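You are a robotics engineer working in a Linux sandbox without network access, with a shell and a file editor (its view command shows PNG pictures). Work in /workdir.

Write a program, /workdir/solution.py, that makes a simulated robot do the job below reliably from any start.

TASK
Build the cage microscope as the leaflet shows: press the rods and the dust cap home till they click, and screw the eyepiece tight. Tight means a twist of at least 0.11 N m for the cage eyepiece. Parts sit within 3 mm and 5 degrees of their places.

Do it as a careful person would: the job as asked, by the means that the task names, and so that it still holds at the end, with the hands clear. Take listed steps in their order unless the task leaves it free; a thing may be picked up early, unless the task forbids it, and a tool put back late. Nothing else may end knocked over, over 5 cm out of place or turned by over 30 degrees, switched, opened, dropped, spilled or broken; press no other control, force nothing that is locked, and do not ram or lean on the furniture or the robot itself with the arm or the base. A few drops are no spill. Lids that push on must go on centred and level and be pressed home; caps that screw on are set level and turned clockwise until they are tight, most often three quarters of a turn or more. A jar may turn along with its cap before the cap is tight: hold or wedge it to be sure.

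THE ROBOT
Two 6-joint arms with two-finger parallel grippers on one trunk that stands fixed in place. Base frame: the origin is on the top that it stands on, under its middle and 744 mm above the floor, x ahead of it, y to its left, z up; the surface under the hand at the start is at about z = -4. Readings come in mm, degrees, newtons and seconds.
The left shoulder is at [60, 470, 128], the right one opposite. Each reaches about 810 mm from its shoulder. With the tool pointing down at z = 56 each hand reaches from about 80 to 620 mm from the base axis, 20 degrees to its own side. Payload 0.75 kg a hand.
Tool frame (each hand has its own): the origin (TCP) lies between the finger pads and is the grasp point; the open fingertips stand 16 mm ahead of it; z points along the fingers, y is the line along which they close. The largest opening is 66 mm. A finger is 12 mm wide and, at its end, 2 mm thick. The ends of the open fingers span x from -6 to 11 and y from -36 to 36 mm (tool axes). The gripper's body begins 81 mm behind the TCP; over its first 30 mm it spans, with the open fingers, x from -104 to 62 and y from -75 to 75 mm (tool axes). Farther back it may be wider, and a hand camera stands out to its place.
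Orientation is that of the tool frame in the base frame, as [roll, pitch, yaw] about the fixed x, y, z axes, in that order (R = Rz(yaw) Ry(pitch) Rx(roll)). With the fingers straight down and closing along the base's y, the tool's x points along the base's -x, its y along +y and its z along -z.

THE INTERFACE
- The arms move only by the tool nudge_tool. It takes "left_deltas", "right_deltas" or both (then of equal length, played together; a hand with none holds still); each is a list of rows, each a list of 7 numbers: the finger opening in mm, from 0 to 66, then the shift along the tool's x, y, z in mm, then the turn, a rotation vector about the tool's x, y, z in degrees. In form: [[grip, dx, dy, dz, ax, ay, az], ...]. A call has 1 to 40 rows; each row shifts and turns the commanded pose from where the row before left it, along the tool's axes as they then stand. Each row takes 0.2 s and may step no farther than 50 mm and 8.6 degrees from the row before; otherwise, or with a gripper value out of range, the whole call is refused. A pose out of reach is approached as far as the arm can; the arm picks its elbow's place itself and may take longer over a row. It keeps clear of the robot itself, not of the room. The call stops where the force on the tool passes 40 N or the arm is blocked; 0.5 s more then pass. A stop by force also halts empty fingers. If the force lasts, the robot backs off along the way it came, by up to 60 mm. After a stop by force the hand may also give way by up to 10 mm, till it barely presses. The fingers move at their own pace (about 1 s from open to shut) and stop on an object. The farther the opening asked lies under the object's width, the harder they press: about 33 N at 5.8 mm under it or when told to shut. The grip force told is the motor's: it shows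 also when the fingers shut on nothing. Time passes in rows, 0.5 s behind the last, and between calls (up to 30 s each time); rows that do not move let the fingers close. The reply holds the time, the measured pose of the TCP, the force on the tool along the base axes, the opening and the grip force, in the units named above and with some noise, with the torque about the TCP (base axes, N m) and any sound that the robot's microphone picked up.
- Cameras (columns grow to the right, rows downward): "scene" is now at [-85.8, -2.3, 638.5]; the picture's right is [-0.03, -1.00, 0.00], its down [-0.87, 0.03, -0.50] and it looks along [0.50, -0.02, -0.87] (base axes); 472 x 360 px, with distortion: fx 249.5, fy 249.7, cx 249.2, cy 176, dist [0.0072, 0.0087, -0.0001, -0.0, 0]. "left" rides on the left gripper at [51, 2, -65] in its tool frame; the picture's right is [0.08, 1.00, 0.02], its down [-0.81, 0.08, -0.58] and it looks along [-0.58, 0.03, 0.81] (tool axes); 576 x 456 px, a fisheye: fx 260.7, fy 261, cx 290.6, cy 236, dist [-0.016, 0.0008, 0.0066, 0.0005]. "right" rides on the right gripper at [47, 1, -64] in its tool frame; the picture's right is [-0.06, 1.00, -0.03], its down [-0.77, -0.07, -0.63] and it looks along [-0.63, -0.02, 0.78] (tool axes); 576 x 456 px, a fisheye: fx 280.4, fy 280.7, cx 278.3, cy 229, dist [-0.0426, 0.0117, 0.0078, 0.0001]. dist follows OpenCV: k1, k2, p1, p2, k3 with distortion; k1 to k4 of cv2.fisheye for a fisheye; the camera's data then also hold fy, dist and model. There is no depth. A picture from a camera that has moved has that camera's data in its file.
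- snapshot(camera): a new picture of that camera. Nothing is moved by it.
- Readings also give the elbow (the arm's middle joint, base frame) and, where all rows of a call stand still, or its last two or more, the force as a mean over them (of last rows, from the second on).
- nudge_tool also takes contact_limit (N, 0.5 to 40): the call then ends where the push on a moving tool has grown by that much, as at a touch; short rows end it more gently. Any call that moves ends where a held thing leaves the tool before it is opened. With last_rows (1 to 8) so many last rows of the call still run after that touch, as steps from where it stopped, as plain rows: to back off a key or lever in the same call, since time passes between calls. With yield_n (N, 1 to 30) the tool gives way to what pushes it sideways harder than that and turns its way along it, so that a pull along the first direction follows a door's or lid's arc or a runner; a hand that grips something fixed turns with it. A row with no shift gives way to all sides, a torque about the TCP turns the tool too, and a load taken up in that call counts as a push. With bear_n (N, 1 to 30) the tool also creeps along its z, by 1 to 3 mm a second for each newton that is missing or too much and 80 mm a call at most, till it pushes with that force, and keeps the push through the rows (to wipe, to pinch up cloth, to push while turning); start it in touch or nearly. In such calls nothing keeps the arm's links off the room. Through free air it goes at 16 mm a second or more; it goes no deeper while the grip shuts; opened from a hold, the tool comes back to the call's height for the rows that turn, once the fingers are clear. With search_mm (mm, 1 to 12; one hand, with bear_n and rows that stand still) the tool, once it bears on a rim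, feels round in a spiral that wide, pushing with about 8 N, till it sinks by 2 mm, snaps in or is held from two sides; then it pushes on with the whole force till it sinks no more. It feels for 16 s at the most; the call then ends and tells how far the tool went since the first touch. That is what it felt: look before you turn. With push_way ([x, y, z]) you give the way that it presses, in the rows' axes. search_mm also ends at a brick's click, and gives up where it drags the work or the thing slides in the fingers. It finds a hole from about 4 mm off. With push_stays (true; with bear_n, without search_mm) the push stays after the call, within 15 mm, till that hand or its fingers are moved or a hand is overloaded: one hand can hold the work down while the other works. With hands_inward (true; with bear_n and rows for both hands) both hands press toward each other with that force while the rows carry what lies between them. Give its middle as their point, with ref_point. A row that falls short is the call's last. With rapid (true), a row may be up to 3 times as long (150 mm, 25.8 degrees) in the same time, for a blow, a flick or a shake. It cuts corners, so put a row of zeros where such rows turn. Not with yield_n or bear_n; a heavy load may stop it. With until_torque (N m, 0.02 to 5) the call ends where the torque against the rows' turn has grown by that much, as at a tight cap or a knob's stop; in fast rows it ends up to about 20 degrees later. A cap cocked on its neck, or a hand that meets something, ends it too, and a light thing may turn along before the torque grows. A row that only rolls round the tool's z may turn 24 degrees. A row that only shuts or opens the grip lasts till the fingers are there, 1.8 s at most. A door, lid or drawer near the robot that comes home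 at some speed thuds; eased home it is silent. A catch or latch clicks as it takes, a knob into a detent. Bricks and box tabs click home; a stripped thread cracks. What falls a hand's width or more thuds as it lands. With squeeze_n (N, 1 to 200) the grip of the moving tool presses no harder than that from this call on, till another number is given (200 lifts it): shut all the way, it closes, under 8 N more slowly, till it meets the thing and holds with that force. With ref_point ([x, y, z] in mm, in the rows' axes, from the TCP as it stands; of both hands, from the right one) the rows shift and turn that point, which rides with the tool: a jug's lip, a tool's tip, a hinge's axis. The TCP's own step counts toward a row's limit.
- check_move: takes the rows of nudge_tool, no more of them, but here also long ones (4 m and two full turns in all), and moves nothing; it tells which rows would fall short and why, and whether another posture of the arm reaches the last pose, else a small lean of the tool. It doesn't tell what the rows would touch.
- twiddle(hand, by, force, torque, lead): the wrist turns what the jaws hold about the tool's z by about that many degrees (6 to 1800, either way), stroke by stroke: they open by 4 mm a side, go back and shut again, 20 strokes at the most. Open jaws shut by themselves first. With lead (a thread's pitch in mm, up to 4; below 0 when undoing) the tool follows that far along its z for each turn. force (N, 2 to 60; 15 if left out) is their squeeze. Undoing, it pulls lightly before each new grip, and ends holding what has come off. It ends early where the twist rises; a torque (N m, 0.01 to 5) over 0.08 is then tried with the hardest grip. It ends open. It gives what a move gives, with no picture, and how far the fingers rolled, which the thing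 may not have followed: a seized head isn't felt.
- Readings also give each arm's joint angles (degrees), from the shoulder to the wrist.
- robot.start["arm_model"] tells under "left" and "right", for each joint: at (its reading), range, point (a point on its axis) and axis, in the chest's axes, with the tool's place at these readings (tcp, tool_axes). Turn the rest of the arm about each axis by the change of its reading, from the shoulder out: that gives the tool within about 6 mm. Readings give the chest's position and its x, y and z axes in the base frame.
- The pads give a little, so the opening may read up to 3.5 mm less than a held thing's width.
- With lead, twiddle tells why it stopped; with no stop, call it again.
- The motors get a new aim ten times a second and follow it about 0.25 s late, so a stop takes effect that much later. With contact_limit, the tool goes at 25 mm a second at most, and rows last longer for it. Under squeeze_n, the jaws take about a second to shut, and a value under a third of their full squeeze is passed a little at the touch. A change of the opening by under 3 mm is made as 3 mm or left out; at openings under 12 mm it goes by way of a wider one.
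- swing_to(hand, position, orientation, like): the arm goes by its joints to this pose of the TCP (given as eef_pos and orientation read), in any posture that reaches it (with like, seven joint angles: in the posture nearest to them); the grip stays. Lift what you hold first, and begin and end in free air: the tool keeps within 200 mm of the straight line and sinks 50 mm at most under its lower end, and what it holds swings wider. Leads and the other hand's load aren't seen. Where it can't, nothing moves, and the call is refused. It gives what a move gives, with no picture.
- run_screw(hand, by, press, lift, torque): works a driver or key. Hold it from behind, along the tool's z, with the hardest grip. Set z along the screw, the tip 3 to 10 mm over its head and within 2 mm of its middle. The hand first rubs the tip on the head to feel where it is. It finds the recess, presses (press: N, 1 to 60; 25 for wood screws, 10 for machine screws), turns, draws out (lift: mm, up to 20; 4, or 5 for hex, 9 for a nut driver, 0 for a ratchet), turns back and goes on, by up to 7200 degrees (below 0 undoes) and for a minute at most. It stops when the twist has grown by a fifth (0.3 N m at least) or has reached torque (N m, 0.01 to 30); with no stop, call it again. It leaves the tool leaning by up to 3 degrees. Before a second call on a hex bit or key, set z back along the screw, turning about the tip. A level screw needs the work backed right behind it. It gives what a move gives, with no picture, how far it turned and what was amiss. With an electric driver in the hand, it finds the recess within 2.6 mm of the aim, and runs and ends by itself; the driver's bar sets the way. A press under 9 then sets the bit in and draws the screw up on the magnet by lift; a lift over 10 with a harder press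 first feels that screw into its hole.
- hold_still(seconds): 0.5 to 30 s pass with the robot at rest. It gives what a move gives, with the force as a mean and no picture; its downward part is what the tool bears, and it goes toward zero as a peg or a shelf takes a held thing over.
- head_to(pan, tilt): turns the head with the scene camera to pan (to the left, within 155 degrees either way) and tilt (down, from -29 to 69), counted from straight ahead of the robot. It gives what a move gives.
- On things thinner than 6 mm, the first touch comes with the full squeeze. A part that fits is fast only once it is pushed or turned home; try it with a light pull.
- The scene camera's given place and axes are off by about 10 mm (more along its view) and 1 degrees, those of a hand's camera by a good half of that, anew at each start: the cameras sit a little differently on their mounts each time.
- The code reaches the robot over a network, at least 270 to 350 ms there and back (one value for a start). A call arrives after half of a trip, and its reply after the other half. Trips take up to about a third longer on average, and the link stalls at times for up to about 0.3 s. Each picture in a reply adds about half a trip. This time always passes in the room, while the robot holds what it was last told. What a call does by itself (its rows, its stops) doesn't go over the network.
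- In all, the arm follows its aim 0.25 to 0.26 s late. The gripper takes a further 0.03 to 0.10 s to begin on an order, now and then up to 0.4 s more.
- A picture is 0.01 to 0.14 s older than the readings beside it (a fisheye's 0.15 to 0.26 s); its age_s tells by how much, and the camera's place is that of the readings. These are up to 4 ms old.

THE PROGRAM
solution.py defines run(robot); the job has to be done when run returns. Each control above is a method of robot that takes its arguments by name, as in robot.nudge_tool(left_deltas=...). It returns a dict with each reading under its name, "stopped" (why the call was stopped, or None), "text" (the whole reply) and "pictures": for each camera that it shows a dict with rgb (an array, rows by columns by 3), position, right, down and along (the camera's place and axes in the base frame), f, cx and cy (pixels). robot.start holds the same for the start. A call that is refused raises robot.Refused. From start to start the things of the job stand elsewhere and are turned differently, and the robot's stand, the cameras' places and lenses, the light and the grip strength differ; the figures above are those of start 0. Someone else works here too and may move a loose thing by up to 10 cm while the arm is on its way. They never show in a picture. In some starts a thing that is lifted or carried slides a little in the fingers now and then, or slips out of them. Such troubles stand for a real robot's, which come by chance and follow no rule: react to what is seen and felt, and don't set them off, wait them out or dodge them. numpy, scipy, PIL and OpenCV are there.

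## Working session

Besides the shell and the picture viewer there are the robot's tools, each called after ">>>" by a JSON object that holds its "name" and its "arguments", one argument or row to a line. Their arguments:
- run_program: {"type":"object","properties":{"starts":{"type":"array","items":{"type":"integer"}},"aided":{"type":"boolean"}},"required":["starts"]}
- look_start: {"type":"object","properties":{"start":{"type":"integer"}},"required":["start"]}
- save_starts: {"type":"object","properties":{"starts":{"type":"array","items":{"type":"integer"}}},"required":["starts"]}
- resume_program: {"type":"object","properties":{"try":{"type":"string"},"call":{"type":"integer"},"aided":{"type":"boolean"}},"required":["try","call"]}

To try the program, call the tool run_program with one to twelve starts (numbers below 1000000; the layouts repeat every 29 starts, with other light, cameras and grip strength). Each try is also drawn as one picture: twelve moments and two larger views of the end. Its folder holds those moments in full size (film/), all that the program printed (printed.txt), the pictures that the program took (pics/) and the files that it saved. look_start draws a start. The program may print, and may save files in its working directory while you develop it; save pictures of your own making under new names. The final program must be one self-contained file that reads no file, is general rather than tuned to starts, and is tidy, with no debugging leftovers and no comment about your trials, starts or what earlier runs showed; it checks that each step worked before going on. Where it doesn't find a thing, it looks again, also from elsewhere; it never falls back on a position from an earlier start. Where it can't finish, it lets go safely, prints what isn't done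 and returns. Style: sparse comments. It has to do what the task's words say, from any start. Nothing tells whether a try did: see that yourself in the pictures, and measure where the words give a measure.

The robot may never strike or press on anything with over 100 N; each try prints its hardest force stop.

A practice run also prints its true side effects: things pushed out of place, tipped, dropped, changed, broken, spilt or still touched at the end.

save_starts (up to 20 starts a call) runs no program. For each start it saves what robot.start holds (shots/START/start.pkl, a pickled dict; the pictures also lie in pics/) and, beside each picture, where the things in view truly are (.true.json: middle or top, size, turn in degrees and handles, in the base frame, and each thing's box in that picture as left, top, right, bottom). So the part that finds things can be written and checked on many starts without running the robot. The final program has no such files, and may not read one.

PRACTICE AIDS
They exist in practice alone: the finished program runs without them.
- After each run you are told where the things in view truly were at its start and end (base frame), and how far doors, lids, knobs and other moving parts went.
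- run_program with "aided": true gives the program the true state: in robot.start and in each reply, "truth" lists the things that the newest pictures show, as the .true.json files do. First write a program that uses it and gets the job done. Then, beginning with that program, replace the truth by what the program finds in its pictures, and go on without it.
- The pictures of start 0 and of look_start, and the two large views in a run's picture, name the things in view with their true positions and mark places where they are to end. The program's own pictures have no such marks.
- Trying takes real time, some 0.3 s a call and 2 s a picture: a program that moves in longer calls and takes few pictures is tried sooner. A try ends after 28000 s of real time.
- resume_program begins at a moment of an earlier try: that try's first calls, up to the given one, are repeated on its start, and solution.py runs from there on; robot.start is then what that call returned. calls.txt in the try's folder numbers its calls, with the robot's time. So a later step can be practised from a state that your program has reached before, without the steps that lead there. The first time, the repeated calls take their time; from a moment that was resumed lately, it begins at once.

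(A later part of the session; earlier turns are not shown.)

```bash
cd /workdir && wc -l src/* && cat src/a_base.py src/b_arm.py
```

```text
   61 src/a_base.py
  181 src/b_arm.py
  184 src/c_parts.py
  266 src/d_vision.py
  101 src/e_survey.py
  103 src/e_zsearch.py
  180 src/f_plan.py
  417 src/g_job.py
 1493 total
"""Builds the cage microscope with two arms, guided by the hand cameras."""
import contextlib
import copy
import functools
import itertools
from collections import namedtuple

import cv2
import numpy as np
from numpy.linalg import inv, norm
from scipy import ndimage
from scipy.spatial.transform import Rotation


class Trouble(Exception):
    """A step did not work out."""


# ---------------------------------------------------------------- geometry

def rot(x=0., y=0., z=0.):
    T = np.eye(4)
    T[:3, :3] = cv2.Rodrigues(np.radians([x, y, z]))[0]
    return T


def shift(x=0., y=0., z=0.):
    T = np.eye(4)
    T[:3, 3] = x, y, z
    return T


def motion(pivot, by):
    """A shift by the first three numbers and a turn by the last three, both in the pivot's frame."""
    return pivot @ shift(*by[:3]) @ rot(*by[3:]) @ inv(pivot)


def turn_of(T):
    return Rotation.from_matrix(T[:3, :3]).as_rotvec(degrees=True)


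def apply(T, points):
    return np.asarray(points) @ T[:3, :3].T + T[:3, 3]


def between(A, B, t):
    T = A @ rot(*turn_of(inv(A) @ B) * t)
    T[:3, 3] = A[:3, 3] + t * (B[:3, 3] - A[:3, 3])
    return T


def heading(v):
    return np.degrees(np.arctan2(v[1], v[0]))


def wrap(angle, period=360):
    return (angle + period / 2) % period - period / 2


def grid(*axes):
    return np.stack(np.meshgrid(*axes, indexing='ij'), -1)
# ---------------------------------------------------------------- arms

UPPER, FORE, HAND, CRANK = 305.93, 300., 199.75, 11.31
LOW = np.array([-170, -100, 18, -168, 14, -168])
HIGH = np.array([170, 67, 150, 168, 121, 168])
STIFFNESS = np.array([70, 119, 126, 42, 42, 17.])  # N mm per square degree
OPEN = 66.


def links(q):
    """Frames of elbow, wrist and tool, seen from the shoulder."""
    elbow = rot(z=q[0]) @ rot(y=q[1] + CRANK) @ shift(z=UPPER)
    wrist = elbow @ rot(y=q[2] - CRANK) @ shift(z=FORE)
    return elbow, wrist, wrist @ rot(z=q[3]) @ rot(y=q[4]) @ rot(z=q[5]) @ shift(z=HAND)


def joints(T):
    w = T[:3, 3] - HAND * T[:3, 2]
    bend = np.arccos(np.clip((w @ w - UPPER ** 2 - FORE ** 2) / (2 * UPPER * FORE), -1, 1))
    lift = np.arctan2(np.hypot(*w[:2]), w[2]) - np.arctan2(FORE * np.sin(bend), UPPER + FORE * np.cos(bend))
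    M = (rot(z=heading(w)) @ rot(y=np.degrees(lift + bend))).T @ T
    wrist = np.arctan2(M[1, 2], M[0, 2]), np.arccos(np.clip(M[2, 2], -1, 1)), np.arctan2(M[2, 1], -M[2, 0])
    return np.degrees([0, lift, bend, *wrist]) + [heading(w), -CRANK, CRANK, 0, 0, 0]


def sag_and_friction(q):
    """Degrees by which the command has to lead each joint: against gravity, and to move it."""
    upper, fore = np.sin(np.radians([q[1] + CRANK, q[1] + q[2]]))
    R = rot(y=q[1] + q[2]) @ rot(z=q[3])
    hand = np.cross((R @ rot(y=q[4]))[:3, 2], [0, 0, -1])
    elbow = fore + .2 * hand[1]
    shoulder = 1.3 * upper + elbow
    sag = -np.array([0, .64 * shoulder, .58 * elbow, .4 * hand @ R[:3, 2], .35 * hand @ R[:3, 1], 0])
    return sag, np.array([.31, .1 + .34 * max(shoulder, .6), .47, .12, .11, .23])


class Arm:
    """One arm. Poses are in the table's frame, corrected by the calibration in `errors`."""

    # shoulder place and tilt, joint offsets, camera place and turn
    SPREAD = np.array([4, 4, 6, .4, .4, 1.5, .6, .6, 2.5, 2, 2, 4, 4, 5, .5, .5, .5])

    def __init__(self, robot, side):
        self.robot, self.side = robot, side
        self.sign = 1 if side == 'left' else -1
        self.shoulder = np.array([60., 470 * self.sign, 128])
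        self.errors = np.zeros(len(self.SPREAD))
        self.read(robot.start)
        self.aim, self.grip, self.other, self.heard = self.q.copy(), OPEN, None, ''
        data = robot.start['pictures'][side]
        camera = shift(*data['position'])
        camera[:3, :3] = Rotation.from_matrix(np.c_[data['right'], data['down'], data['along']]).as_matrix()
        self.bracket = inv(shift(*self.shoulder) @ links(self.q)[2]) @ camera

    def read(self, reply):
        T = shift(*(reply[self.side + '_eef_pos'] - self.shoulder))
        T[:3, :3] = Rotation.from_euler('xyz', reply[self.side + '_orientation'], degrees=True).as_matrix()
        self.q, self.reply = joints(T), reply
        self.opening = reply[self.side + '_opening']
        self.force = np.array(reply.get(self.side + '_mean force', reply[self.side + '_contact_force']))

    def mount(self):
        return shift(*(self.shoulder + self.errors[:3] + [0, 0, 4])) @ rot(*self.errors[3:5])

    def pose(self, q=None):
        return self.mount() @ links((self.q if q is None else q) + self.errors[5:11])[2]

    def eye(self):
        return shift(*self.errors[11:14]) @ self.bracket @ rot(*self.errors[14:])

    def solve(self, T):
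        return joints(inv(self.mount()) @ T) - self.errors[5:11]

    def reaches(self, T, margin=0):
        q = self.solve(T)
        return bool((q > LOW + margin).all() and (q < HIGH - margin).all())

    def jacobian(self, q, point):
        """Millimetres that a point of the tool moves for a degree of each joint."""
        here = apply(self.pose(q), point)
        return np.array([apply(self.pose(q + .01 * e), point) - here for e in np.eye(6)]).T / .01

    def command(self, control, aim, **arguments):
        try:
            self.read(control(**arguments))
        except self.robot.Refused as refusal:
            raise Trouble(refusal) from None
        self.aim, self.heard = aim.copy(), self.heard + self.reply.get('heard', '')
        if self.reply['stopped']:
            for arm in (self, self.other):
                arm.read(self.reply)
                arm.aim = arm.q.copy()
            raise Trouble(self.reply['stopped'])

    def send(self, aims, wait=1, **options):
        rows, last = [], self.aim
        for aim in aims:
            step = inv(links(last)[2]) @ links(aim)[2]
            n = int(max(norm(step[:3, 3]) / 45, norm(turn_of(step)) / 8, abs(aim - last).max() / 12)) + 1
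            way = [links(q)[2] for q in np.linspace(last, aim, n + 1)]
            steps = [inv(A) @ B for A, B in zip(way, way[1:])]
            rows += [[float(v) for v in (self.grip, *D[:3, 3], *turn_of(D))] for D in steps]
            last = aim
        rows += [[float(self.grip), 0, 0, 0, 0, 0, 0]] * wait
        for i in range(0, len(rows), 40):
            self.command(self.robot.nudge_tool, last, **{self.side + '_deltas': rows[i:i + 40]}, **options)

    def swing(self, q):
        """Goes to a posture by an absolute command, which also tells where the command stands."""
        aim = q + sag_and_friction(q)[0]
        T = shift(*self.shoulder) @ links(aim)[2]
        angles = Rotation.from_matrix(T[:3, :3]).as_euler('xyz', degrees=True)
        like = np.insert(aim * [-self.sign, 1, 1, -self.sign, 1, -self.sign], 2, 0)
        self.command(self.robot.swing_to, aim, hand=self.side, position=T[:3, 3].tolist(),
                     orientation=angles.tolist(), like=like.tolist())

    def follow(self, way, wait=1, **options):
        aims, last = [], self.q
        for q in way:
            sag, friction = sag_and_friction(q)
            aims.append(q + sag + friction * np.clip((q - last) / .08, -1, 1))
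            last = np.clip(last, q - .08, q + .08)
        self.send(aims, wait, **options)

    def line(self, T, step=12., start=None):
        A = self.pose() if start is None else start
        n = int(max(norm(T[:3, 3] - A[:3, 3]) / step, norm(turn_of(inv(A) @ T)) / 5)) + 1
        return [np.clip(self.solve(between(A, T, (i + 1) / n)), LOW - 3, HIGH + 2) for i in range(n)]

    def move(self, T, step=12., wait=1):
        self.follow(self.line(T, step), wait)

    def set_grip(self, opening, **options):
        self.grip = float(np.clip(opening, 0, OPEN))
        self.send([], 2, **options)

    def roll(self, angle, **options):
        """Turns the wrist, and tells whether the twist stopped it."""
        try:
            self.send([self.aim + [0, 0, 0, 0, 0, angle]], 0, **options)
        except Trouble as trouble:
            if 'torque' not in str(trouble):
                raise
        return bool(self.reply['stopped'])

    def twist(self):
        """Turns the wrist a little clockwise and tells the torque that this takes, friction included."""
        self.roll(2.5)
        return -self.pose()[:3, 2] @ self.reply[self.side + '_wrist_torque']

    def snapshot(self):
        return Picture(self, self.robot.snapshot(camera=self.side)['pictures'][self.side])

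    def glide(self, by):
        """Shifts the command without turning it, which the motors follow more evenly."""
        side = np.radians(np.cross([0, 0, 1], links(self.q)[1][:3, 3]))
        turn, lead = by @ side / (side @ side), self.aim[0] - self.q[0]
        wanted = turn + .3 * np.sign(turn) if abs(turn) * norm(side) > .3 else np.clip(lead, -.15, .15)
        by, T = by + side * (wanted - lead - turn), links(self.aim)[2]
        self.send([joints(shift(*by * t) @ T) for t in np.linspace(0, 1, int(norm(by) / 1.5) + 2)[1:]])

    def sink(self, point, goal, gain):
        self.glide((goal - apply(self.pose(), point)) * [gain, gain, 1])

    def hover(self, T, point, within, tries=6):
        """Lowers a point of the tool to its place, anew till the sticking joints leave it close enough."""
        goal, above = apply(T, point), np.array([0, 0, 7.])
        for attempt in range(tries):
            self.move(shift(z=16) @ T)
            self.swing(self.q)
            self.move(shift(*above) @ T, 3)
            above += .6 * np.clip(goal + [0, 0, 7] - apply(self.pose(), point), -3, 3)
            self.sink(point, goal + [0, 0, 3], .8)
            self.sink(point, goal, .5)
            if norm((goal - apply(self.pose(), point))[:2]) < within + .1 * attempt:
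                break

    def bear(self, force):
        """Adds to the downward push without pushing sideways."""
        lead = self.jacobian(self.q, PAD).T @ [0, 0, -force] / STIFFNESS
        self.send(np.linspace(self.aim, self.aim + lead, 4)[1:])
```

```bash
cd /workdir && cat src/c_parts.py src/d_vision.py
```

```text
# ---------------------------------------------------------------- parts

def circle(x, y, radius, z, spacing):
    a = np.linspace(0, 2 * np.pi, int(max(8, 2 * np.pi * radius / spacing)), endpoint=False)
    return np.c_[x + radius * np.cos(a), y + radius * np.sin(a), z + 0 * a, -np.sin(a), np.cos(a), 0 * a]


def segment(a, b, spacing):
    way = np.subtract(b, a)
    n = int(norm(way) / spacing) + 1
    return np.c_[a + np.outer((np.arange(n) + .5) / n, way), np.tile(way / norm(way), (n, 1))]


class Shape:
    """Stacked solids (radius or half sides, bottom, top) with the rims of their bores (x, y, radius, z)."""

    def __init__(self, solids, bores=(), colour=None, face=-1):
        self.solids, self.bores, self.colour = solids, bores, colour
        self.outline, _, self.face = solids[face]
        self.height = solids[-1][2]
        self.radius = max(norm(size) for size, _, _ in solids)
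        self.span = np.hypot(self.radius, self.height / 2)
        self.width = 2 * max(np.min(size) for size, _, _ in solids)
        self.period = 0 if np.isscalar(self.outline) else 90 if np.ptp(self.outline) == 0 else 180

    def resting(self, tilt):
        """The pose in which it rests on the table: upright, on its side or upside down."""
        middle = Part.scale * self.height / 2
        return shift(z=Part.scale * self.width / 2 if tilt == 90 else middle) @ rot(y=tilt) @ shift(z=-middle)

    def reversed(self):
        return shift(z=Part.scale * self.height) @ rot(y=180)

    def edges(self, eye, spacing):
        """Points and directions of the edges and of the outline that is seen from `eye`."""
        lines = [circle(*bore, spacing) for bore in self.bores if bore[2] > .6 * spacing]
        for size, bottom, top in self.solids:
            levels = (bottom, top) if top - bottom > 2 else (top,)
            if np.isscalar(size):
                lines += [circle(0, 0, size, z, spacing) for z in levels]
                a = np.arctan2(eye[1], eye[0]) + np.arccos(size / max(size, norm(eye[:2]))) * np.array([-1, 1])
                corners = size * np.c_[np.cos(a), np.sin(a)]
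            else:
                corners = CORNERS * size
                lines += [segment([*corners[i - 1], z], [*corners[i], z], spacing) for i in range(4) for z in levels]
            lines += [segment([*c, bottom], [*c, top], spacing) for c in corners if len(levels) > 1]
        return np.vstack(lines)

    def hides(self, eye, points):
        way, hidden = eye - points + 1e-9, np.zeros(len(points), bool)
        for size, bottom, top in self.solids:
            half = np.broadcast_to(size, 2) - .05
            ends = (np.array([[*-half, bottom + .05], [*half, top - .05]])[:, None] - points) / way
            enter, leave = ends.min(0).max(1), ends.max(0).min(1)
            if np.isscalar(size):
                a, b = (way[:, :2] ** 2).sum(1), (way[:, :2] * points[:, :2]).sum(1)
                root = np.sqrt(np.maximum(b * b - a * ((points[:, :2] ** 2).sum(1) - half[0] ** 2), 0))
                enter, leave = np.maximum(enter, (-b - root) / a), np.minimum(leave, (-b + root) / a)
            hidden |= np.maximum(enter, 0) < np.minimum(leave, 1)
        return hidden

    def distance(self, points):
        gaps = []
        for size, bottom, top in self.solids:
            aside = norm(points[:, :2], axis=1, keepdims=True) if np.isscalar(size) else abs(points[:, :2])
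            out = np.c_[aside - size, np.maximum(bottom - points[:, 2], points[:, 2] - top)]
            gaps.append(norm(np.maximum(out, 0), axis=1) + np.minimum(out.max(1), 0))
        return np.min(gaps, 0)


def rod_holes(radius, z):
    return [(x, y, radius, z) for x, y in 20 * CORNERS]


# A top face's colour: ranges of the logarithms of brightness, red/green and blue/green, less the table's.
CORNERS = np.array([[1, 1], [-1, 1], [-1, -1], [1, -1]])
CELL = [(9.5, .4, 6), (12.5, 6, 17), (11.6, 17, 18)], [(0, 0, 8.9, 18)]
PALE, DARK = [(0, .9), (-.08, .09), (-.11, .09)], [(-2.5, -.18), (-.12, .14), (-.12, .14)]
SHAPES = {
    'base': Shape([((60, 60), 0, 24)], [(0, 0, 13.1, 24), *rod_holes(3.35, 24)], [(-.5, .5), (-.4, -.06), (.05, .3)]),
    'rod stand': Shape([((25, 87.5), 0, 28)], (), PALE),
    'lamp': Shape([(12.5, 0, 29.2)], [(0, 0, 9, 30)], [(-.3, .7), (-.08, .25), (-2, -.2)]),
    'plate': Shape([((27, 27), 0, 12)], [(0, 0, 10.1, 12), *rod_holes(3.5, 12)], DARK),
    'target cell': Shape(*CELL, PALE),
    'short tube': Shape([(18, 0, 20)], [(0, 0, 13.1, 0), (0, 0, 13.1, 20)], PALE),
    'objective': Shape(*CELL, [(-.8, .4), (.03, .3), (-.8, -.13)]),
    'long tube': Shape([(18, 0, 32)], [(0, 0, 13.1, 0), (0, 0, 13.1, 32)], [(-2, .2), (-2, -.25), (-1.2, -.12)]),
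    'head plate': Shape([((27, 27), 0, 12), (14.5, 12, 17)],
                        [(0, 0, 9.9, 0), (0, 0, 9.9, 17), *rod_holes(3.5, 0), *rod_holes(3.5, 12)],
                        [(-2, .3), (.6, 3), (-1.5, .8)], face=0),
    'eyepiece': Shape([(9.3, 0, 6), (15, 6, 29.8), (12, 29.8, 39.2)], [(0, 0, 7.2, 40)], DARK),
    'dust cap': Shape([(15.5, 0, 13), (14.6, 13, 14)], [(0, 0, 12.5, 0)], [(-.5, .5), (.2, .9), (-1.5, -.25)]),
    'rod': Shape([(3, 2, 126), (1.8, 126, 128)], (), PALE),
}
STEADY = 'base', 'rod stand'
REVERSIBLE = 'rod', 'plate', 'short tube', 'long tube'


class Part:
    """A thing with its pose on the table or, while it has a holder, in that arm's tool frame."""

    scale, fast = 1., False

    def __init__(self, name, local, holder=None):
        self.name, self.shape, self.local, self.holder = name, SHAPES[name], local, holder

    def pose(self, picture=None):
        return self.holder.pose(picture and picture.q) @ self.local if self.holder else self.local

    def place(self, T):
        self.local = inv(self.holder.pose()) @ T if self.holder else T

    def frame(self, picture=None):
        return self.pose(picture) * [self.scale, self.scale, self.scale, 1]

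    def at(self, z):
        return apply(self.frame(), [0, 0, z])

    def middle(self):
        return self.at(self.shape.height / 2)

    def tilt(self):
        return np.degrees(np.arccos(np.clip(self.pose()[2, 2], -1, 1)))

    def points(self):
        return apply(self.frame(), self.shape.edges(np.ones(3), 6)[:, :3])

    def distance(self, points):
        return self.shape.distance(apply(inv(self.frame()), np.atleast_2d(points))) * self.scale

    def hides(self, eye, points, picture=None):
        back = inv(self.frame(picture))
        return self.shape.hides(apply(back, eye), apply(back, np.atleast_2d(points)))


# Sections of a finger: tool z, from x, to x, and its inner and outer face beyond half the opening.
FINGER = np.array([[14.5, -1.2, 9.4, -.15, -.15], [-26, -15.1, 17.5, 3.55, 17.5], [-40, -21, 23, 4.8, 24],
                   [-48, -24, 31, 5.5, 27], [-60, -28, 32, 6.5, 31], [-81, -22, 18, 8, 31]])
HOUSING = [((-32, 25), (-73, 73), (-114, -81)), ((-104, -50), (-24, 24), (-135, -97)),
           ((25, 60), (-14, 14), (-88, -62)), ((-35, 28), (-32, 32), (-230, -114))]
PAD, TIP = np.array([3.5, 0, 11]), 15.


def finger_pieces(opening):
    """Convex pieces of both fingers, each by the corners of two sections."""
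    corners = np.array([[(x, opening / 2 + y, s[0]) for x in s[1:3] for y in s[3:]] for s in FINGER])
    return [np.vstack(corners[i:i + 2]) * [1, side, 1] for i in range(len(FINGER) - 1) for side in (1, -1)]


@functools.cache
def gripper(opening):
    """Points on the gripper's surface."""
    points = [piece[:4] + [0, 0, 1] for piece in finger_pieces(opening)[:2]]
    for piece in finger_pieces(opening):
        spacing = 3 if piece[0, 2] > -45 else 8
        for section in np.linspace(piece[:4], piece[4:], int(np.ptp(piece[:, 2]) / spacing) + 2):
            points += [section] + [segment(section[i], section[i + 2], spacing)[:, :3] for i in (0, 1)]
    for box in HOUSING:
        block = grid(*[np.linspace(a, b, int((b - a) / 9) + 2) for a, b in box]).reshape(-1, 3)
        points.append(block[(block[:, :, None] == box).any((1, 2))])
    return np.vstack(points)


def tool_at(point, turn, lean):
    """The tool's pose with its pads at the point, the fingers leaning from straight down toward `turn`."""
    return shift(*point) @ rot(z=turn) @ rot(y=180 - lean) @ shift(*-PAD)


class Fingertips:
    """The outline of the open fingers' ends, as their own camera sees it."""

    height = 0

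    def edges(self, eye, spacing):
        return np.vstack([segment(tip[a], tip[b], spacing) for tip in finger_pieces(OPEN)[:2]
                          for a, b in ((0, 2), (0, 4), (3, 7))])

    def hides(self, eye, points):
        return np.zeros(len(points), bool)


SHAPES['fingertips'] = Fingertips()


# ---------------------------------------------------------------- pictures

BENCH = grid(np.arange(-20, 650, 2.), np.arange(-630, 630, 2.))


class Picture:
    """A fisheye picture of a hand camera. Its larger derived images are kept for a few pictures only."""

    def __init__(self, arm, data):
        self.arm, self.q, self.opening, self.rgb = arm, arm.q.copy(), arm.opening, data['rgb']
        self.f, self.centre = np.array([data['f'], data['fy']]), np.array([data['cx'], data['cy']])
        self.lens = np.r_[data['dist'][::-1], 1]
        self.prepare()

    def prepare(self):
        """Masks the fingers and the lens's dark corners, and finds the table's colour."""
        lit = np.argwhere(self.image.max(2) > 45)[:, ::-1].astype(np.int32)
        clear = cv2.fillConvexPoly(np.zeros(self.image.shape[:2], np.uint8), cv2.convexHull(lit), 1)
        for piece in finger_pieces(self.opening):
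            cv2.fillConvexPoly(clear, cv2.convexHull(self.project(piece, inv(self.arm.eye())).astype(np.int32)), 0)
        self.clear = cv2.erode(clear, np.ones((5, 5)), borderValue=0)
        pixels, weight = self.cover(BENCH[::5, ::5], 0)
        self.table = np.float32([np.quantile(channel, .5, weights=weight + 1e-9, method='inverted_cdf')
                                 for channel in cv2.split(tint_of(sample(self.image, pixels)))])

    @property
    @functools.lru_cache(3)
    def image(self):
        return cv2.GaussianBlur(self.rgb.astype(np.float32), (0, 0), .7)

    @property
    @functools.lru_cache(8)
    def field(self):
        field, strength = edge_field(self.image)
        return field / (strength + 2.5 ** 2) * self.clear[..., None]

    @property
    def tint(self):
        return tint_of(self.image) - self.table

    def coloured(self, shape):
        return cv2.inRange(self.tint, *np.transpose(shape.colour)) / np.float32(255)

    def roughness(self):
        return edge_field(cv2.GaussianBlur(self.image, (0, 0), 1))[1][..., 0]

    def silhouette(self, part):
        hull = cv2.convexHull(self.project(part.points()).astype(np.int32))
        return cv2.fillConvexPoly(np.zeros_like(self.clear), hull, 1) * self.clear > 0

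    def without(self, parts):
        """A copy in which the edges of these parts are masked."""
        picture = copy.copy(self)
        picture.clear = self.clear.copy()
        for part in parts:
            for pixel in self.outline(part, parts)[1].round().astype(int):
                cv2.circle(picture.clear, pixel, 3, 0, -1)
        return picture

    def oddness(self, shape, known):
        """How much each pixel speaks for a thing like this, and against the table and the known parts."""
        faces = {part: self.silhouette(part) for part in known}
        table = ~np.any(list(faces.values()), 0)
        ground = ~np.any([face for part, face in faces.items() if part.name != 'base'], 0)
        odd = ((self.tint / np.float32([.3, .15, .15])) ** 2).sum(2) * table + self.roughness() / 50 * self.clear
        alike = self.coloured(shape) * ground
        return (1 - np.exp(-odd - 3 * alike * ~table)) * (1 + alike)

    def cover(self, places, z):
        """The pixels of a level grid of places, and how well each is seen."""
        points = np.dstack([places, np.full(places.shape[:2], z)])
        pixels, way = self.project(points), self.pose()[:3, 3] - points
        detail = np.clip(way[..., 2] / norm(way, axis=2) ** 3 * self.f[0] ** 2, 0, 1)
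        return pixels, (sample(self.clear, pixels) * detail).astype(np.float32)

    def pose(self):
        return self.arm.pose(self.q) @ self.arm.eye()

    def project(self, points, T=None):
        P = apply(inv(self.pose()) if T is None else T, points)
        r = np.hypot(P[..., 0], P[..., 1]) + 1e-9
        angle = np.minimum(np.arctan2(r, P[..., 2]), 1.5)
        return P[..., :2] * (angle * np.polyval(self.lens, angle ** 2) / r)[..., None] * self.f + self.centre

    def outline(self, part, others=()):
        """The part's edge points that should show, their pixels and the normals there."""
        camera, frame = self.pose(), part.frame(self)
        T = inv(camera) @ frame
        eye = inv(T)[:3, 3]
        lines = part.shape.edges(eye, 3 * norm(eye - [0, 0, part.shape.height / 2]) / self.f[0])
        lines = lines[sample(self.clear, self.project(lines[None, :, :3], T))[0] > 0]
        for other in {part, *others}:
            lines = lines[~other.hides(camera[:3, 3], apply(frame, lines[:, :3]), self)]
        pixels = self.project(lines[:, :3], T)
        along = self.project(lines[:, :3] + .05 * lines[:, 3:], T) - pixels
        return lines[:, :3], pixels, along[:, ::-1] * [1, -1] / (norm(along, axis=1, keepdims=True) + 1e-12)

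    def support(self, part, moves, others=()):
        """How many of the part's edge points lie along edges after each of the moves, and of how many."""
        points, _, normals = self.outline(part, others)
        moved = apply(part.frame(self), points) @ moves[:, :3, :3].transpose(0, 2, 1) + moves[:, None, :3, 3]
        return np.tensordot(sample(self.field, self.project(moved)), doubled(normals)), len(points)

    def sweep(self, part, ways):
        """The same, quickly and roughly, for small shifts."""
        _, pixels, normals = self.outline(part)
        steps = self.project(part.middle() + ways) - self.project(part.middle())
        return np.tensordot(sample(self.field, pixels + steps[:, None]), doubled(normals)), len(pixels)

    def match(self, part, reach, others=()):
        """Pairs the part's edge points with the picture's edges up to `reach` pixels from them."""
        points, pixels, normals = self.outline(part, others)
        steps = np.arange(-reach - .75, reach + .76, .25)
        across = pixels[:, None] + normals[:, None] * steps[:, None]
        profile = sum(sample(self.image, across + k * normals[:, None, ::-1] * [1, -1], cv2.INTER_CUBIC)
                      for k in (-1, 0, 1)) / 3
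        slope = norm(profile[:, 4:] - profile[:, :-4], axis=2)
        before, here, after, steps = slope[:, :-2], slope[:, 1:-1], slope[:, 2:], steps[3:-3]
        peaks = (here >= before) & (here > after)
        best = np.arange(len(points)), np.argmax(peaks * np.sqrt(here) * np.exp(-(steps / reach) ** 2), 1)
        bend = np.minimum(before + after - 2 * here, -1e-6)
        offset = (steps + np.clip((before - after) / bend / 8, -.2, .2))[best]
        weights = (peaks * here ** 2 / (here ** 2 + 6 ** 2))[best]
        return Match(self, part, points, pixels + normals * offset[:, None], normals, weights)


class Match(namedtuple('Match', 'picture part points pixels normals weights')):
    def misses(self):
        seen = self.picture.project(apply(self.part.frame(self.picture), self.points))
        return ((seen - self.pixels) * self.normals).sum(1)


def tint_of(image):
    return cv2.transform(np.log(image + 8), np.float32([[1 / 3, 1 / 3, 1 / 3], [1, -1, 0], [0, -1, 1]]))


def sample(image, pixels, mode=cv2.INTER_LINEAR):
    if not pixels.size:
        return np.zeros(pixels.shape[:2] + image.shape[2:])
    return cv2.remap(image, pixels.astype(np.float32), None, mode)


def improve(assign, x, spread, matches, noise):
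    """A robust least-squares step for the unknowns x, which `assign` puts into effect."""
    def misses(x):
        assign(x * spread)
        return np.concatenate([m.misses() for m in matches]) / noise

    miss, step = misses(x), 0 * x
    J = np.array([misses(x + 1e-3 * e) - miss for e in np.eye(len(x))]).T / 1e-3
    trust = np.concatenate([m.weights for m in matches])
    for slack in (3, 2, 1.5, 1, 1, 1):
        weighted = J.T * trust / (1 + ((miss + J @ step) / slack) ** 2) ** 1.5
        step = -np.linalg.solve(weighted @ J + np.eye(len(x)), weighted @ miss + x)
    assign((x + step) * spread)
    return x + step


def doubled(ways):
    x, y = np.moveaxis(ways, -1, 0)
    return np.stack([x * x - y * y, 2 * x * y], -1, dtype=np.float32)


def edge_field(image):
    """Edge directions as doubled angles, so that edges of either sign add up and clutter cancels."""
    dy, dx = (np.atleast_3d(cv2.Scharr(image, cv2.CV_32F, *order, scale=1 / 32)) for order in ((0, 1), (1, 0)))
    field = np.dstack([(dx * dx - dy * dy).sum(2), (2 * dx * dy).sum(2)])
    return field, (dx * dx + dy * dy).sum(2, keepdims=True)


def spot(pictures, shape, places=BENCH, count=1):
    """The likeliest poses of a shape that stands on the table, by its top face's edges and colour."""
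    cell, scale = places[1, 0, 0] - places[0, 0, 0], Part.scale
    total, seen = 0, .12 + .04 * len(pictures)
    for picture in pictures:
        pixels, weight = picture.cover(places, shape.face * scale)
        field, strength = edge_field(sample(picture.image, pixels))
        alike = sample(picture.coloured(shape), pixels)
        total = total + np.dstack([field / (strength + 3 ** 2), alike]) * weight[..., None]
        seen = seen + weight
    *field, alike = cv2.split(total / seen[..., None])
    steps = cell * np.arange(-int(shape.radius / cell) - 6, int(shape.radius / cell) + 7)
    score, turns = np.zeros_like(alike), np.zeros_like(alike)
    for turn in np.arange(0, shape.period or 1, np.degrees(1.5 * cell / shape.radius)):
        xy = grid(steps, steps) @ rot(z=turn)[:2, :2] / scale
        outside = (abs(xy) - shape.outline).max(2) if shape.period else norm(xy, axis=2) - shape.outline
        beyond = np.max([outside] + [r - norm(xy - [x, y], axis=2) for x, y, r, z in shape.bores if z], 0)
        face = cv2.GaussianBlur(np.clip(.5 - beyond / cell, 0, 1).astype(np.float32), (0, 0), .6)
        rim, strength = edge_field(face)
        edges = sum(cv2.filter2D(f, -1, k / strength.sum()) for f, k in zip(field, cv2.split(rim)))
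        inner, outer = beyond < -.5, abs(outside - 6) < 2.5
        colour = cv2.filter2D(alike, -1, inner / inner.sum() - .6 * outer / outer.sum())
        fitness = np.maximum(edges + .15, 0) * (colour + .1)
        turns[fitness > score], score = turn, np.maximum(score, fitness)
    found = []
    for _ in range(count):
        i = np.unravel_index(score.argmax(), score.shape)
        found.append((score[i], shift(*places[i]) @ rot(z=turns[i])))
        score[norm(places - places[i], axis=2) < shape.width] = 0
    return found


def members(part, others):
    return [part] + [other for other in others if other.holder is part]


def support(pictures, part, others=(), moves=np.eye(4)[None]):
    hits, counts = zip(*(picture.support(member, moves, others)
                         for picture in pictures for member in members(part, others)))
    return sum(hits) / (sum(counts) + 10)


def hunt(pictures, part, moves, others=()):
    """Moves the part by whichever of the moves the pictures bear out best."""
    scores = support(pictures, part, others, moves)
    part.place(moves[scores.argmax()] @ part.pose())
    return scores.max()


def fit(pictures, part, spread, others=(), reaches=(4, 2.5, 1.5), pivot=None, guess=np.zeros(6)):
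    """Fits the part's pose to the edges, within the spread of its shift and turn in the pivot's frame."""
    T, x = part.pose(), guess
    pivot = shift(*part.middle()) if pivot is None else pivot
    part.place(motion(pivot, x * spread) @ T)
    for reach in reaches:
        matches = [picture.match(member, reach, others) for picture in pictures for member in members(part, others)]
        x = improve(lambda by: part.place(motion(pivot, by) @ T), x, np.array(spread), matches, reach / 3)
    return support(pictures, part, others)[0]


GUESSES = np.random.default_rng(0).normal(0, 1.3, (600, 6))


def track(pictures, part, spread, others=(), pivot=None):
    """Fits from several first guesses, since parallel edges are easily mistaken for one another."""
    T, results = part.pose(), []
    pivot = shift(*part.middle()) if pivot is None else pivot
    scores = support(pictures, part, others, np.array([motion(pivot, x * spread) for x in GUESSES]))
    for guess in (np.zeros(6), *GUESSES[np.argsort(-scores)[:3]]):
        part.place(T)
        results.append((fit(pictures, part, spread, others, (3, 2, 1.5), pivot, guess), part.local))
    score, part.local = max(results, key=lambda result: result[0])
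    return score


def track_widely(pictures, part, spreads, others, pivot=None):
    """Takes a fit of wider spread only where the pictures bear it out clearly better."""
    local, results = part.local, []
    for rank, spread in enumerate(spreads):
        part.local = local
        results.append((track(pictures, part, spread, others, pivot) - .04 * rank, part.local))
    score, part.local = max(results, key=lambda result: result[0])
    return score


def find_foot(picture, rod, pivot):
    """Swings a held rod about the pads till it ends where the picture turns from dark steel to lighter ground."""
    near = heading(apply(inv(rod.pose()), picture.pose()[:3, 3]))
    rim = np.array([apply(rod.frame() @ rot(z=near + a), [3, 0, 2]) for a in range(-45, 46, 15)])
    moves = [motion(pivot, [0, 0, 0, 0, a, 0]) for a in np.arange(-9, 9, .05)]
    light = sample(picture.tint, picture.project(np.array([apply(M, rim) for M in moves])))[..., 0].mean(1)
    rod.place(moves[6 + np.argmax(light[12:] - light[:-12])] @ rod.pose())


def best_views(pictures, place, count=5):
    return sorted(pictures, key=lambda p: -p.cover(place[:2] + 15 * CORNERS[None], place[2])[1].sum())[:count]
```

```bash
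cd /workdir && cat src/e_survey.py src/e_zsearch.py
```

```text
# ---------------------------------------------------------------- calibration

def finger_picture(pictures):
    """The open fingers before a blank ground, since nothing else is dark in all of the pictures."""
    picture = copy.copy(pictures[0])
    picture.rgb = np.minimum(np.max([p.rgb for p in pictures], 0), 150)
    picture.clear = np.ones_like(picture.clear)
    return picture


def find_fingers(arm, pictures):
    def assign(x):
        arm.errors[11:] = x

    picture, tips, x = finger_picture(pictures), Part('fingertips', np.eye(4), arm), np.zeros(6)
    tips.scale = 1
    for reach in (40, 25, 12, 6, 3):
        match = picture.match(tips, reach)
        x = improve(assign, x, Arm.SPREAD[11:], [match], reach / 2)
    for picture in pictures:
        picture.prepare()
    return match


def sightings(pictures, name):
    """Where a part shows in the single pictures, tied to the place that most of them agree on."""
    top = np.array([0, 0, SHAPES[name].face])
    found = [(picture, *spot([picture], SHAPES[name], BENCH[::2, ::2] if name == 'base' else BENCH)[0])
             for picture in pictures]
    found = [(picture, score, T, picture.project(apply(T, top))) for picture, score, T in found if score > .15]
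    if len(found) < 3:
        return []
    part = Part(name, max((f[2] for f in found), key=lambda T: sum(
        score / (1 + (norm(picture.project(apply(T, top)) - pixel) / 40) ** 2) for picture, score, _, pixel in found)))
    return [Match(picture, part, np.array([top, top]), pixel, np.eye(2), np.full(2, 2 * score))
            for picture, score, _, pixel in found]


def adjust(arms, parts, matches, noise, scale_spread):
    """Fits the arms' errors, the parts' places and their common scale to what the pictures show."""
    poses, scale = [part.local for part in parts], Part.scale

    def assign(x):
        for arm, errors in zip(arms, np.split(x[:len(known)], len(arms))):
            arm.errors = errors
        for part, T, (dx, dy, turn) in zip(parts, poses, x[len(known):-1].reshape(-1, 3)):
            part.local = motion(shift(*T[:3, 3]), [dx, dy, 0, 0, 0, turn]) @ T
        Part.scale = scale + x[-1]

    known = np.concatenate([arm.errors / Arm.SPREAD for arm in arms])
    spread = np.r_[np.tile(Arm.SPREAD, len(arms)), [50, 50, 5] * len(parts), scale_spread]
    improve(assign, np.r_[known, np.zeros(3 * len(parts) + 1)], spread, matches, noise)


def identify(pictures, names):
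    """Finds the named upright parts, the clearest first and never two in one place."""
    options, wanted, found = [], list(names), []
    for name in dict.fromkeys(names):
        for score, T in spot(pictures, SHAPES[name], BENCH, 4):
            part = Part(name, T)
            options.append((max(score, 0) ** .5 * fit(best_views(pictures, T[:3, 3]), part, [3, 3, 0, 0, 0, 4]), part))
    for score, part in sorted(options, key=lambda option: -option[0]):
        if part.name in wanted and score > .25 and all(other.distance(part.middle()[None])[0] > 3 for other in found):
            wanted.remove(part.name)
            found.append(part)
    return found


def calibrate(arms, pictures, names):
    """Finds the arms' errors together with the parts that serve as landmarks."""
    tips = [find_fingers(arm, [p for p in pictures if p.arm is arm]) for arm in arms]
    seen = [m for name in ('base', 'lamp', 'dust cap', 'head plate', 'long tube') for m in sightings(pictures, name)]
    for noise in (25, 12, 6, 3, 1.5):
        adjust(arms, list(dict.fromkeys(m.part for m in seen)), seen + tips, noise, 0)
    for reaches in ((5, 3), (2.5, 1.5)):
        parts = identify(pictures, names)
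        for reach in reaches:
            matches = [picture.match(part, reach, parts) for picture in pictures for part in parts]
            adjust(arms, parts, [m for m in matches if len(m.points) > 4] + tips, reach / 3, .05)
    return parts


def fit_rod(pictures, rod, others, most=5):
    foot, tilts = shift(*rod.at(11)), np.arange(-most, most + .1, .5)
    hunt(pictures, rod, np.array([motion(foot, [0, 0, 0, a, b, 0]) for a in tilts for b in tilts]), others)
    return fit(pictures, rod, [.4, .4, .5, 1, 1, 0], others, (2, 1.5), foot)


ROOM = grid(*[np.arange(a, b, 8, np.int16) for a, b in ((-160, 800), (-760, 760), (0, 400))])


def free_room(pictures, parts):
    """Distances from whatever is neither a known part nor air through which the bare table was seen."""
    votes = 0
    for picture in pictures:
        bare = cv2.inRange(picture.tint, (-.5, -.05, -.05), (.25, .05, .05)) * (picture.roughness() < 12)
        bare = cv2.morphologyEx(bare * picture.clear / 255, cv2.MORPH_OPEN, np.ones((9, 9)))
        votes = votes + np.array([sample(bare, picture.project(sheet)) for sheet in ROOM])
    solid, floor = np.minimum.accumulate(votes < 1.5, 2), ROOM[:, :, 1].reshape(-1, 3)
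    solid[np.min([part.distance(floor) for part in parts], 0).reshape(solid.shape[:2]) < 28] = False
    return 8 * ndimage.distance_transform_edt(~ndimage.minimum_filter(solid, (3, 3, 1))).astype(np.float32) - 4
# ---------------------------------------------------------------- search for things in any pose

def strays(pictures, shape, known, places, count):
    """The likeliest middles of things of this size that are none of the known parts."""
    cell, size, lowest = places[1, 0, 0] - places[0, 0, 0], max(shape.radius, 8), min(shape.radius, shape.height / 2)
    oddness, scores = [cv2.GaussianBlur(p.oddness(shape, known), (0, 0), 1.5) for p in pictures], []
    levels = lowest + np.r_[0:42:6, 45:150:9]
    for z in levels:
        views = [picture.cover(places, z) for picture in pictures]
        odd = sum(sample(image, pixels) * weight for image, (pixels, weight) in zip(oddness, views))
        points = np.insert(places.reshape(-1, 2), 2, z, 1)
        apart = np.min([part.distance(points) for part in known], 0).reshape(odd.shape)
        odd *= (apart > 1) / (.1 + sum(weight for _, weight in views))
        score = cv2.GaussianBlur(odd, (0, 0), .6 * size / cell) - cv2.GaussianBlur(odd, (0, 0), 1.4 * size / cell)
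        scores.append(score * (apart > lowest - 3) * (np.minimum(apart, z) < min(shape.span, 30)))
    scores = np.array(scores)
    for _ in range(count):
        level, *i = np.unravel_index(scores.argmax(), scores.shape)
        place = np.append(places[tuple(i)], levels[level])
        scores[np.hypot(norm(places - place[:2], axis=2), (levels[:, None, None] - place[2]) / 1.5) < 30] = 0
        yield place


def attitudes(shape, tilts, step):
    for tilt in tilts:
        for turn in np.linspace(0, 360, int(360 / step * np.sin(np.radians(tilt))) + 1, endpoint=False):
            for spin in np.arange(0, shape.period or 1, step) if tilt != 90 else [0]:
                yield rot(z=turn) @ rot(y=tilt) @ rot(z=spin)


def likely_poses(pictures, name, place, turns):
    """Of these turns of a part, the few that match best, each shifted to where it does."""
    part, results = Part(name, np.eye(4)), []
    steps = np.linspace(-1, 1, 13) * max(12, part.shape.radius / 3)
    ways = grid(steps, steps, np.arange(-9, 10, 3)).reshape(-1, 3)
    for turn in turns:
        part.local = shift(*place) @ turn @ shift(z=-Part.scale * part.shape.height / 2)
        part.local = shift(z=max(0, 9 - part.points()[:, 2].min())) @ part.local
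        hits, counts = map(sum, zip(*(picture.sweep(part, ways) for picture in pictures)))
        results.append((hits.max() - .2 * counts, shift(*ways[hits.argmax()]) @ part.local))
    return [T for _, T in sorted(results, key=lambda result: -result[0])[:8]]


def rod_poses(pictures, place):
    """The straight stretches through about this place that the pictures' edges run along."""
    turns = np.array(list(attitudes(SHAPES['rod'], np.arange(0, 91, 2.5), 2.5)))
    for rise in (-8, -4, 0, 4, 8):
        points, score = place + [0, 0, rise] + turns[:, None, :3, 2] * np.arange(-128, 129, 8)[:, None], 0
        for picture in pictures:
            pixels = picture.project(points)
            along = doubled(np.gradient(pixels, axis=1))
            field = sample(cv2.GaussianBlur(picture.field, (0, 0), 2.5), pixels)
            score = score - (field * along).sum(2) / (norm(along, axis=2) + 1)
        score = ndimage.uniform_filter1d(np.where(points[..., 2] > -2, score, -1), 15, mode='constant')
        i = np.unravel_index(score.argmax(), score.shape)
        rod = Part('rod', shift(*points[i]) @ turns[i[0]] @ shift(z=-64 * Part.scale))
        for spread in (2, 1):
            hunt(pictures, rod, np.array([motion(shift(*rod.middle()), x * spread) for x in GUESSES]))
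            hunt(pictures, rod, np.array([motion(rod.local, [0, 0, z, 0, 0, 0]) for z in range(-25, 26)]))
        yield rod.local


def settled(part):
    """The nearest pose of rest on the table."""
    tilt, T = 90 * round(part.tilt() / 90), part.pose()
    turn = heading(T[:3, 2]) if tilt == 90 else heading(T[:3, 1]) - 90
    return Part(part.name, shift(*part.middle()[:2]) @ rot(z=turn) @ part.shape.resting(tilt))


def refine(pictures, name, poses, known):
    """The best fit from any of these poses; one that rests on the table is preferred."""
    options = []
    for T in poses:
        free = Part(name, T)
        fits = [(fit(pictures, free, [3, 3, 3, 6, 6, 6], known, (4, 3, 2, 1.5)), .31, free)]
        resting = settled(free)
        if name in STEADY or abs(resting.middle() - free.middle())[2] < 5:
            fits.append((fit(pictures, resting, [3, 3, 0, 0, 0, 6], known), .25, resting))
        for score, chance, part in fits[name in STEADY:]:
            shown = sum(len(picture.outline(part, known)[0]) for picture in pictures)
            overlap = -min(part.points()[:, 2].min(), *(other.distance(part.middle())[0] for other in known))
            options.append(((score - chance) * shown, score, part) if overlap < 3 else (-np.inf, 0, part))
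    return max(options, key=lambda option: option[0])[1:]


def tumbled(pictures, name, place, known):
    """How well and in which pose a part fits at about this place: flat on a face, or else leaning on something."""
    shape = SHAPES[name]
    if name == 'rod':
        return refine(pictures, name, rod_poses(pictures, place), known)
    most, step = 0 if name in STEADY else 90 if name in REVERSIBLE else 180, 240 / shape.span
    flat = likely_poses(pictures, name, place, attitudes(shape, range(0, most + 1, 90), step))
    score, part = refine(pictures, name, flat, known)
    if score < .6 and most and min(other.distance(place)[0] for other in known) < shape.span + 5:
        leaning = likely_poses(pictures, name, place, attitudes(shape, np.arange(10, most, 13), 13))
        score, part = refine(pictures, name, [part.local, *leaning], known)
    return score, part


def hue_fits(pictures, part):
    hues = np.vstack([picture.tint[picture.silhouette(part)][:, 1:] for picture in pictures])
    low, high = np.transpose(part.shape.colour[1:])
    return ((hues > low - .03) & (hues < high + .03)).all(1).sum() / (len(hues) + 1)
```

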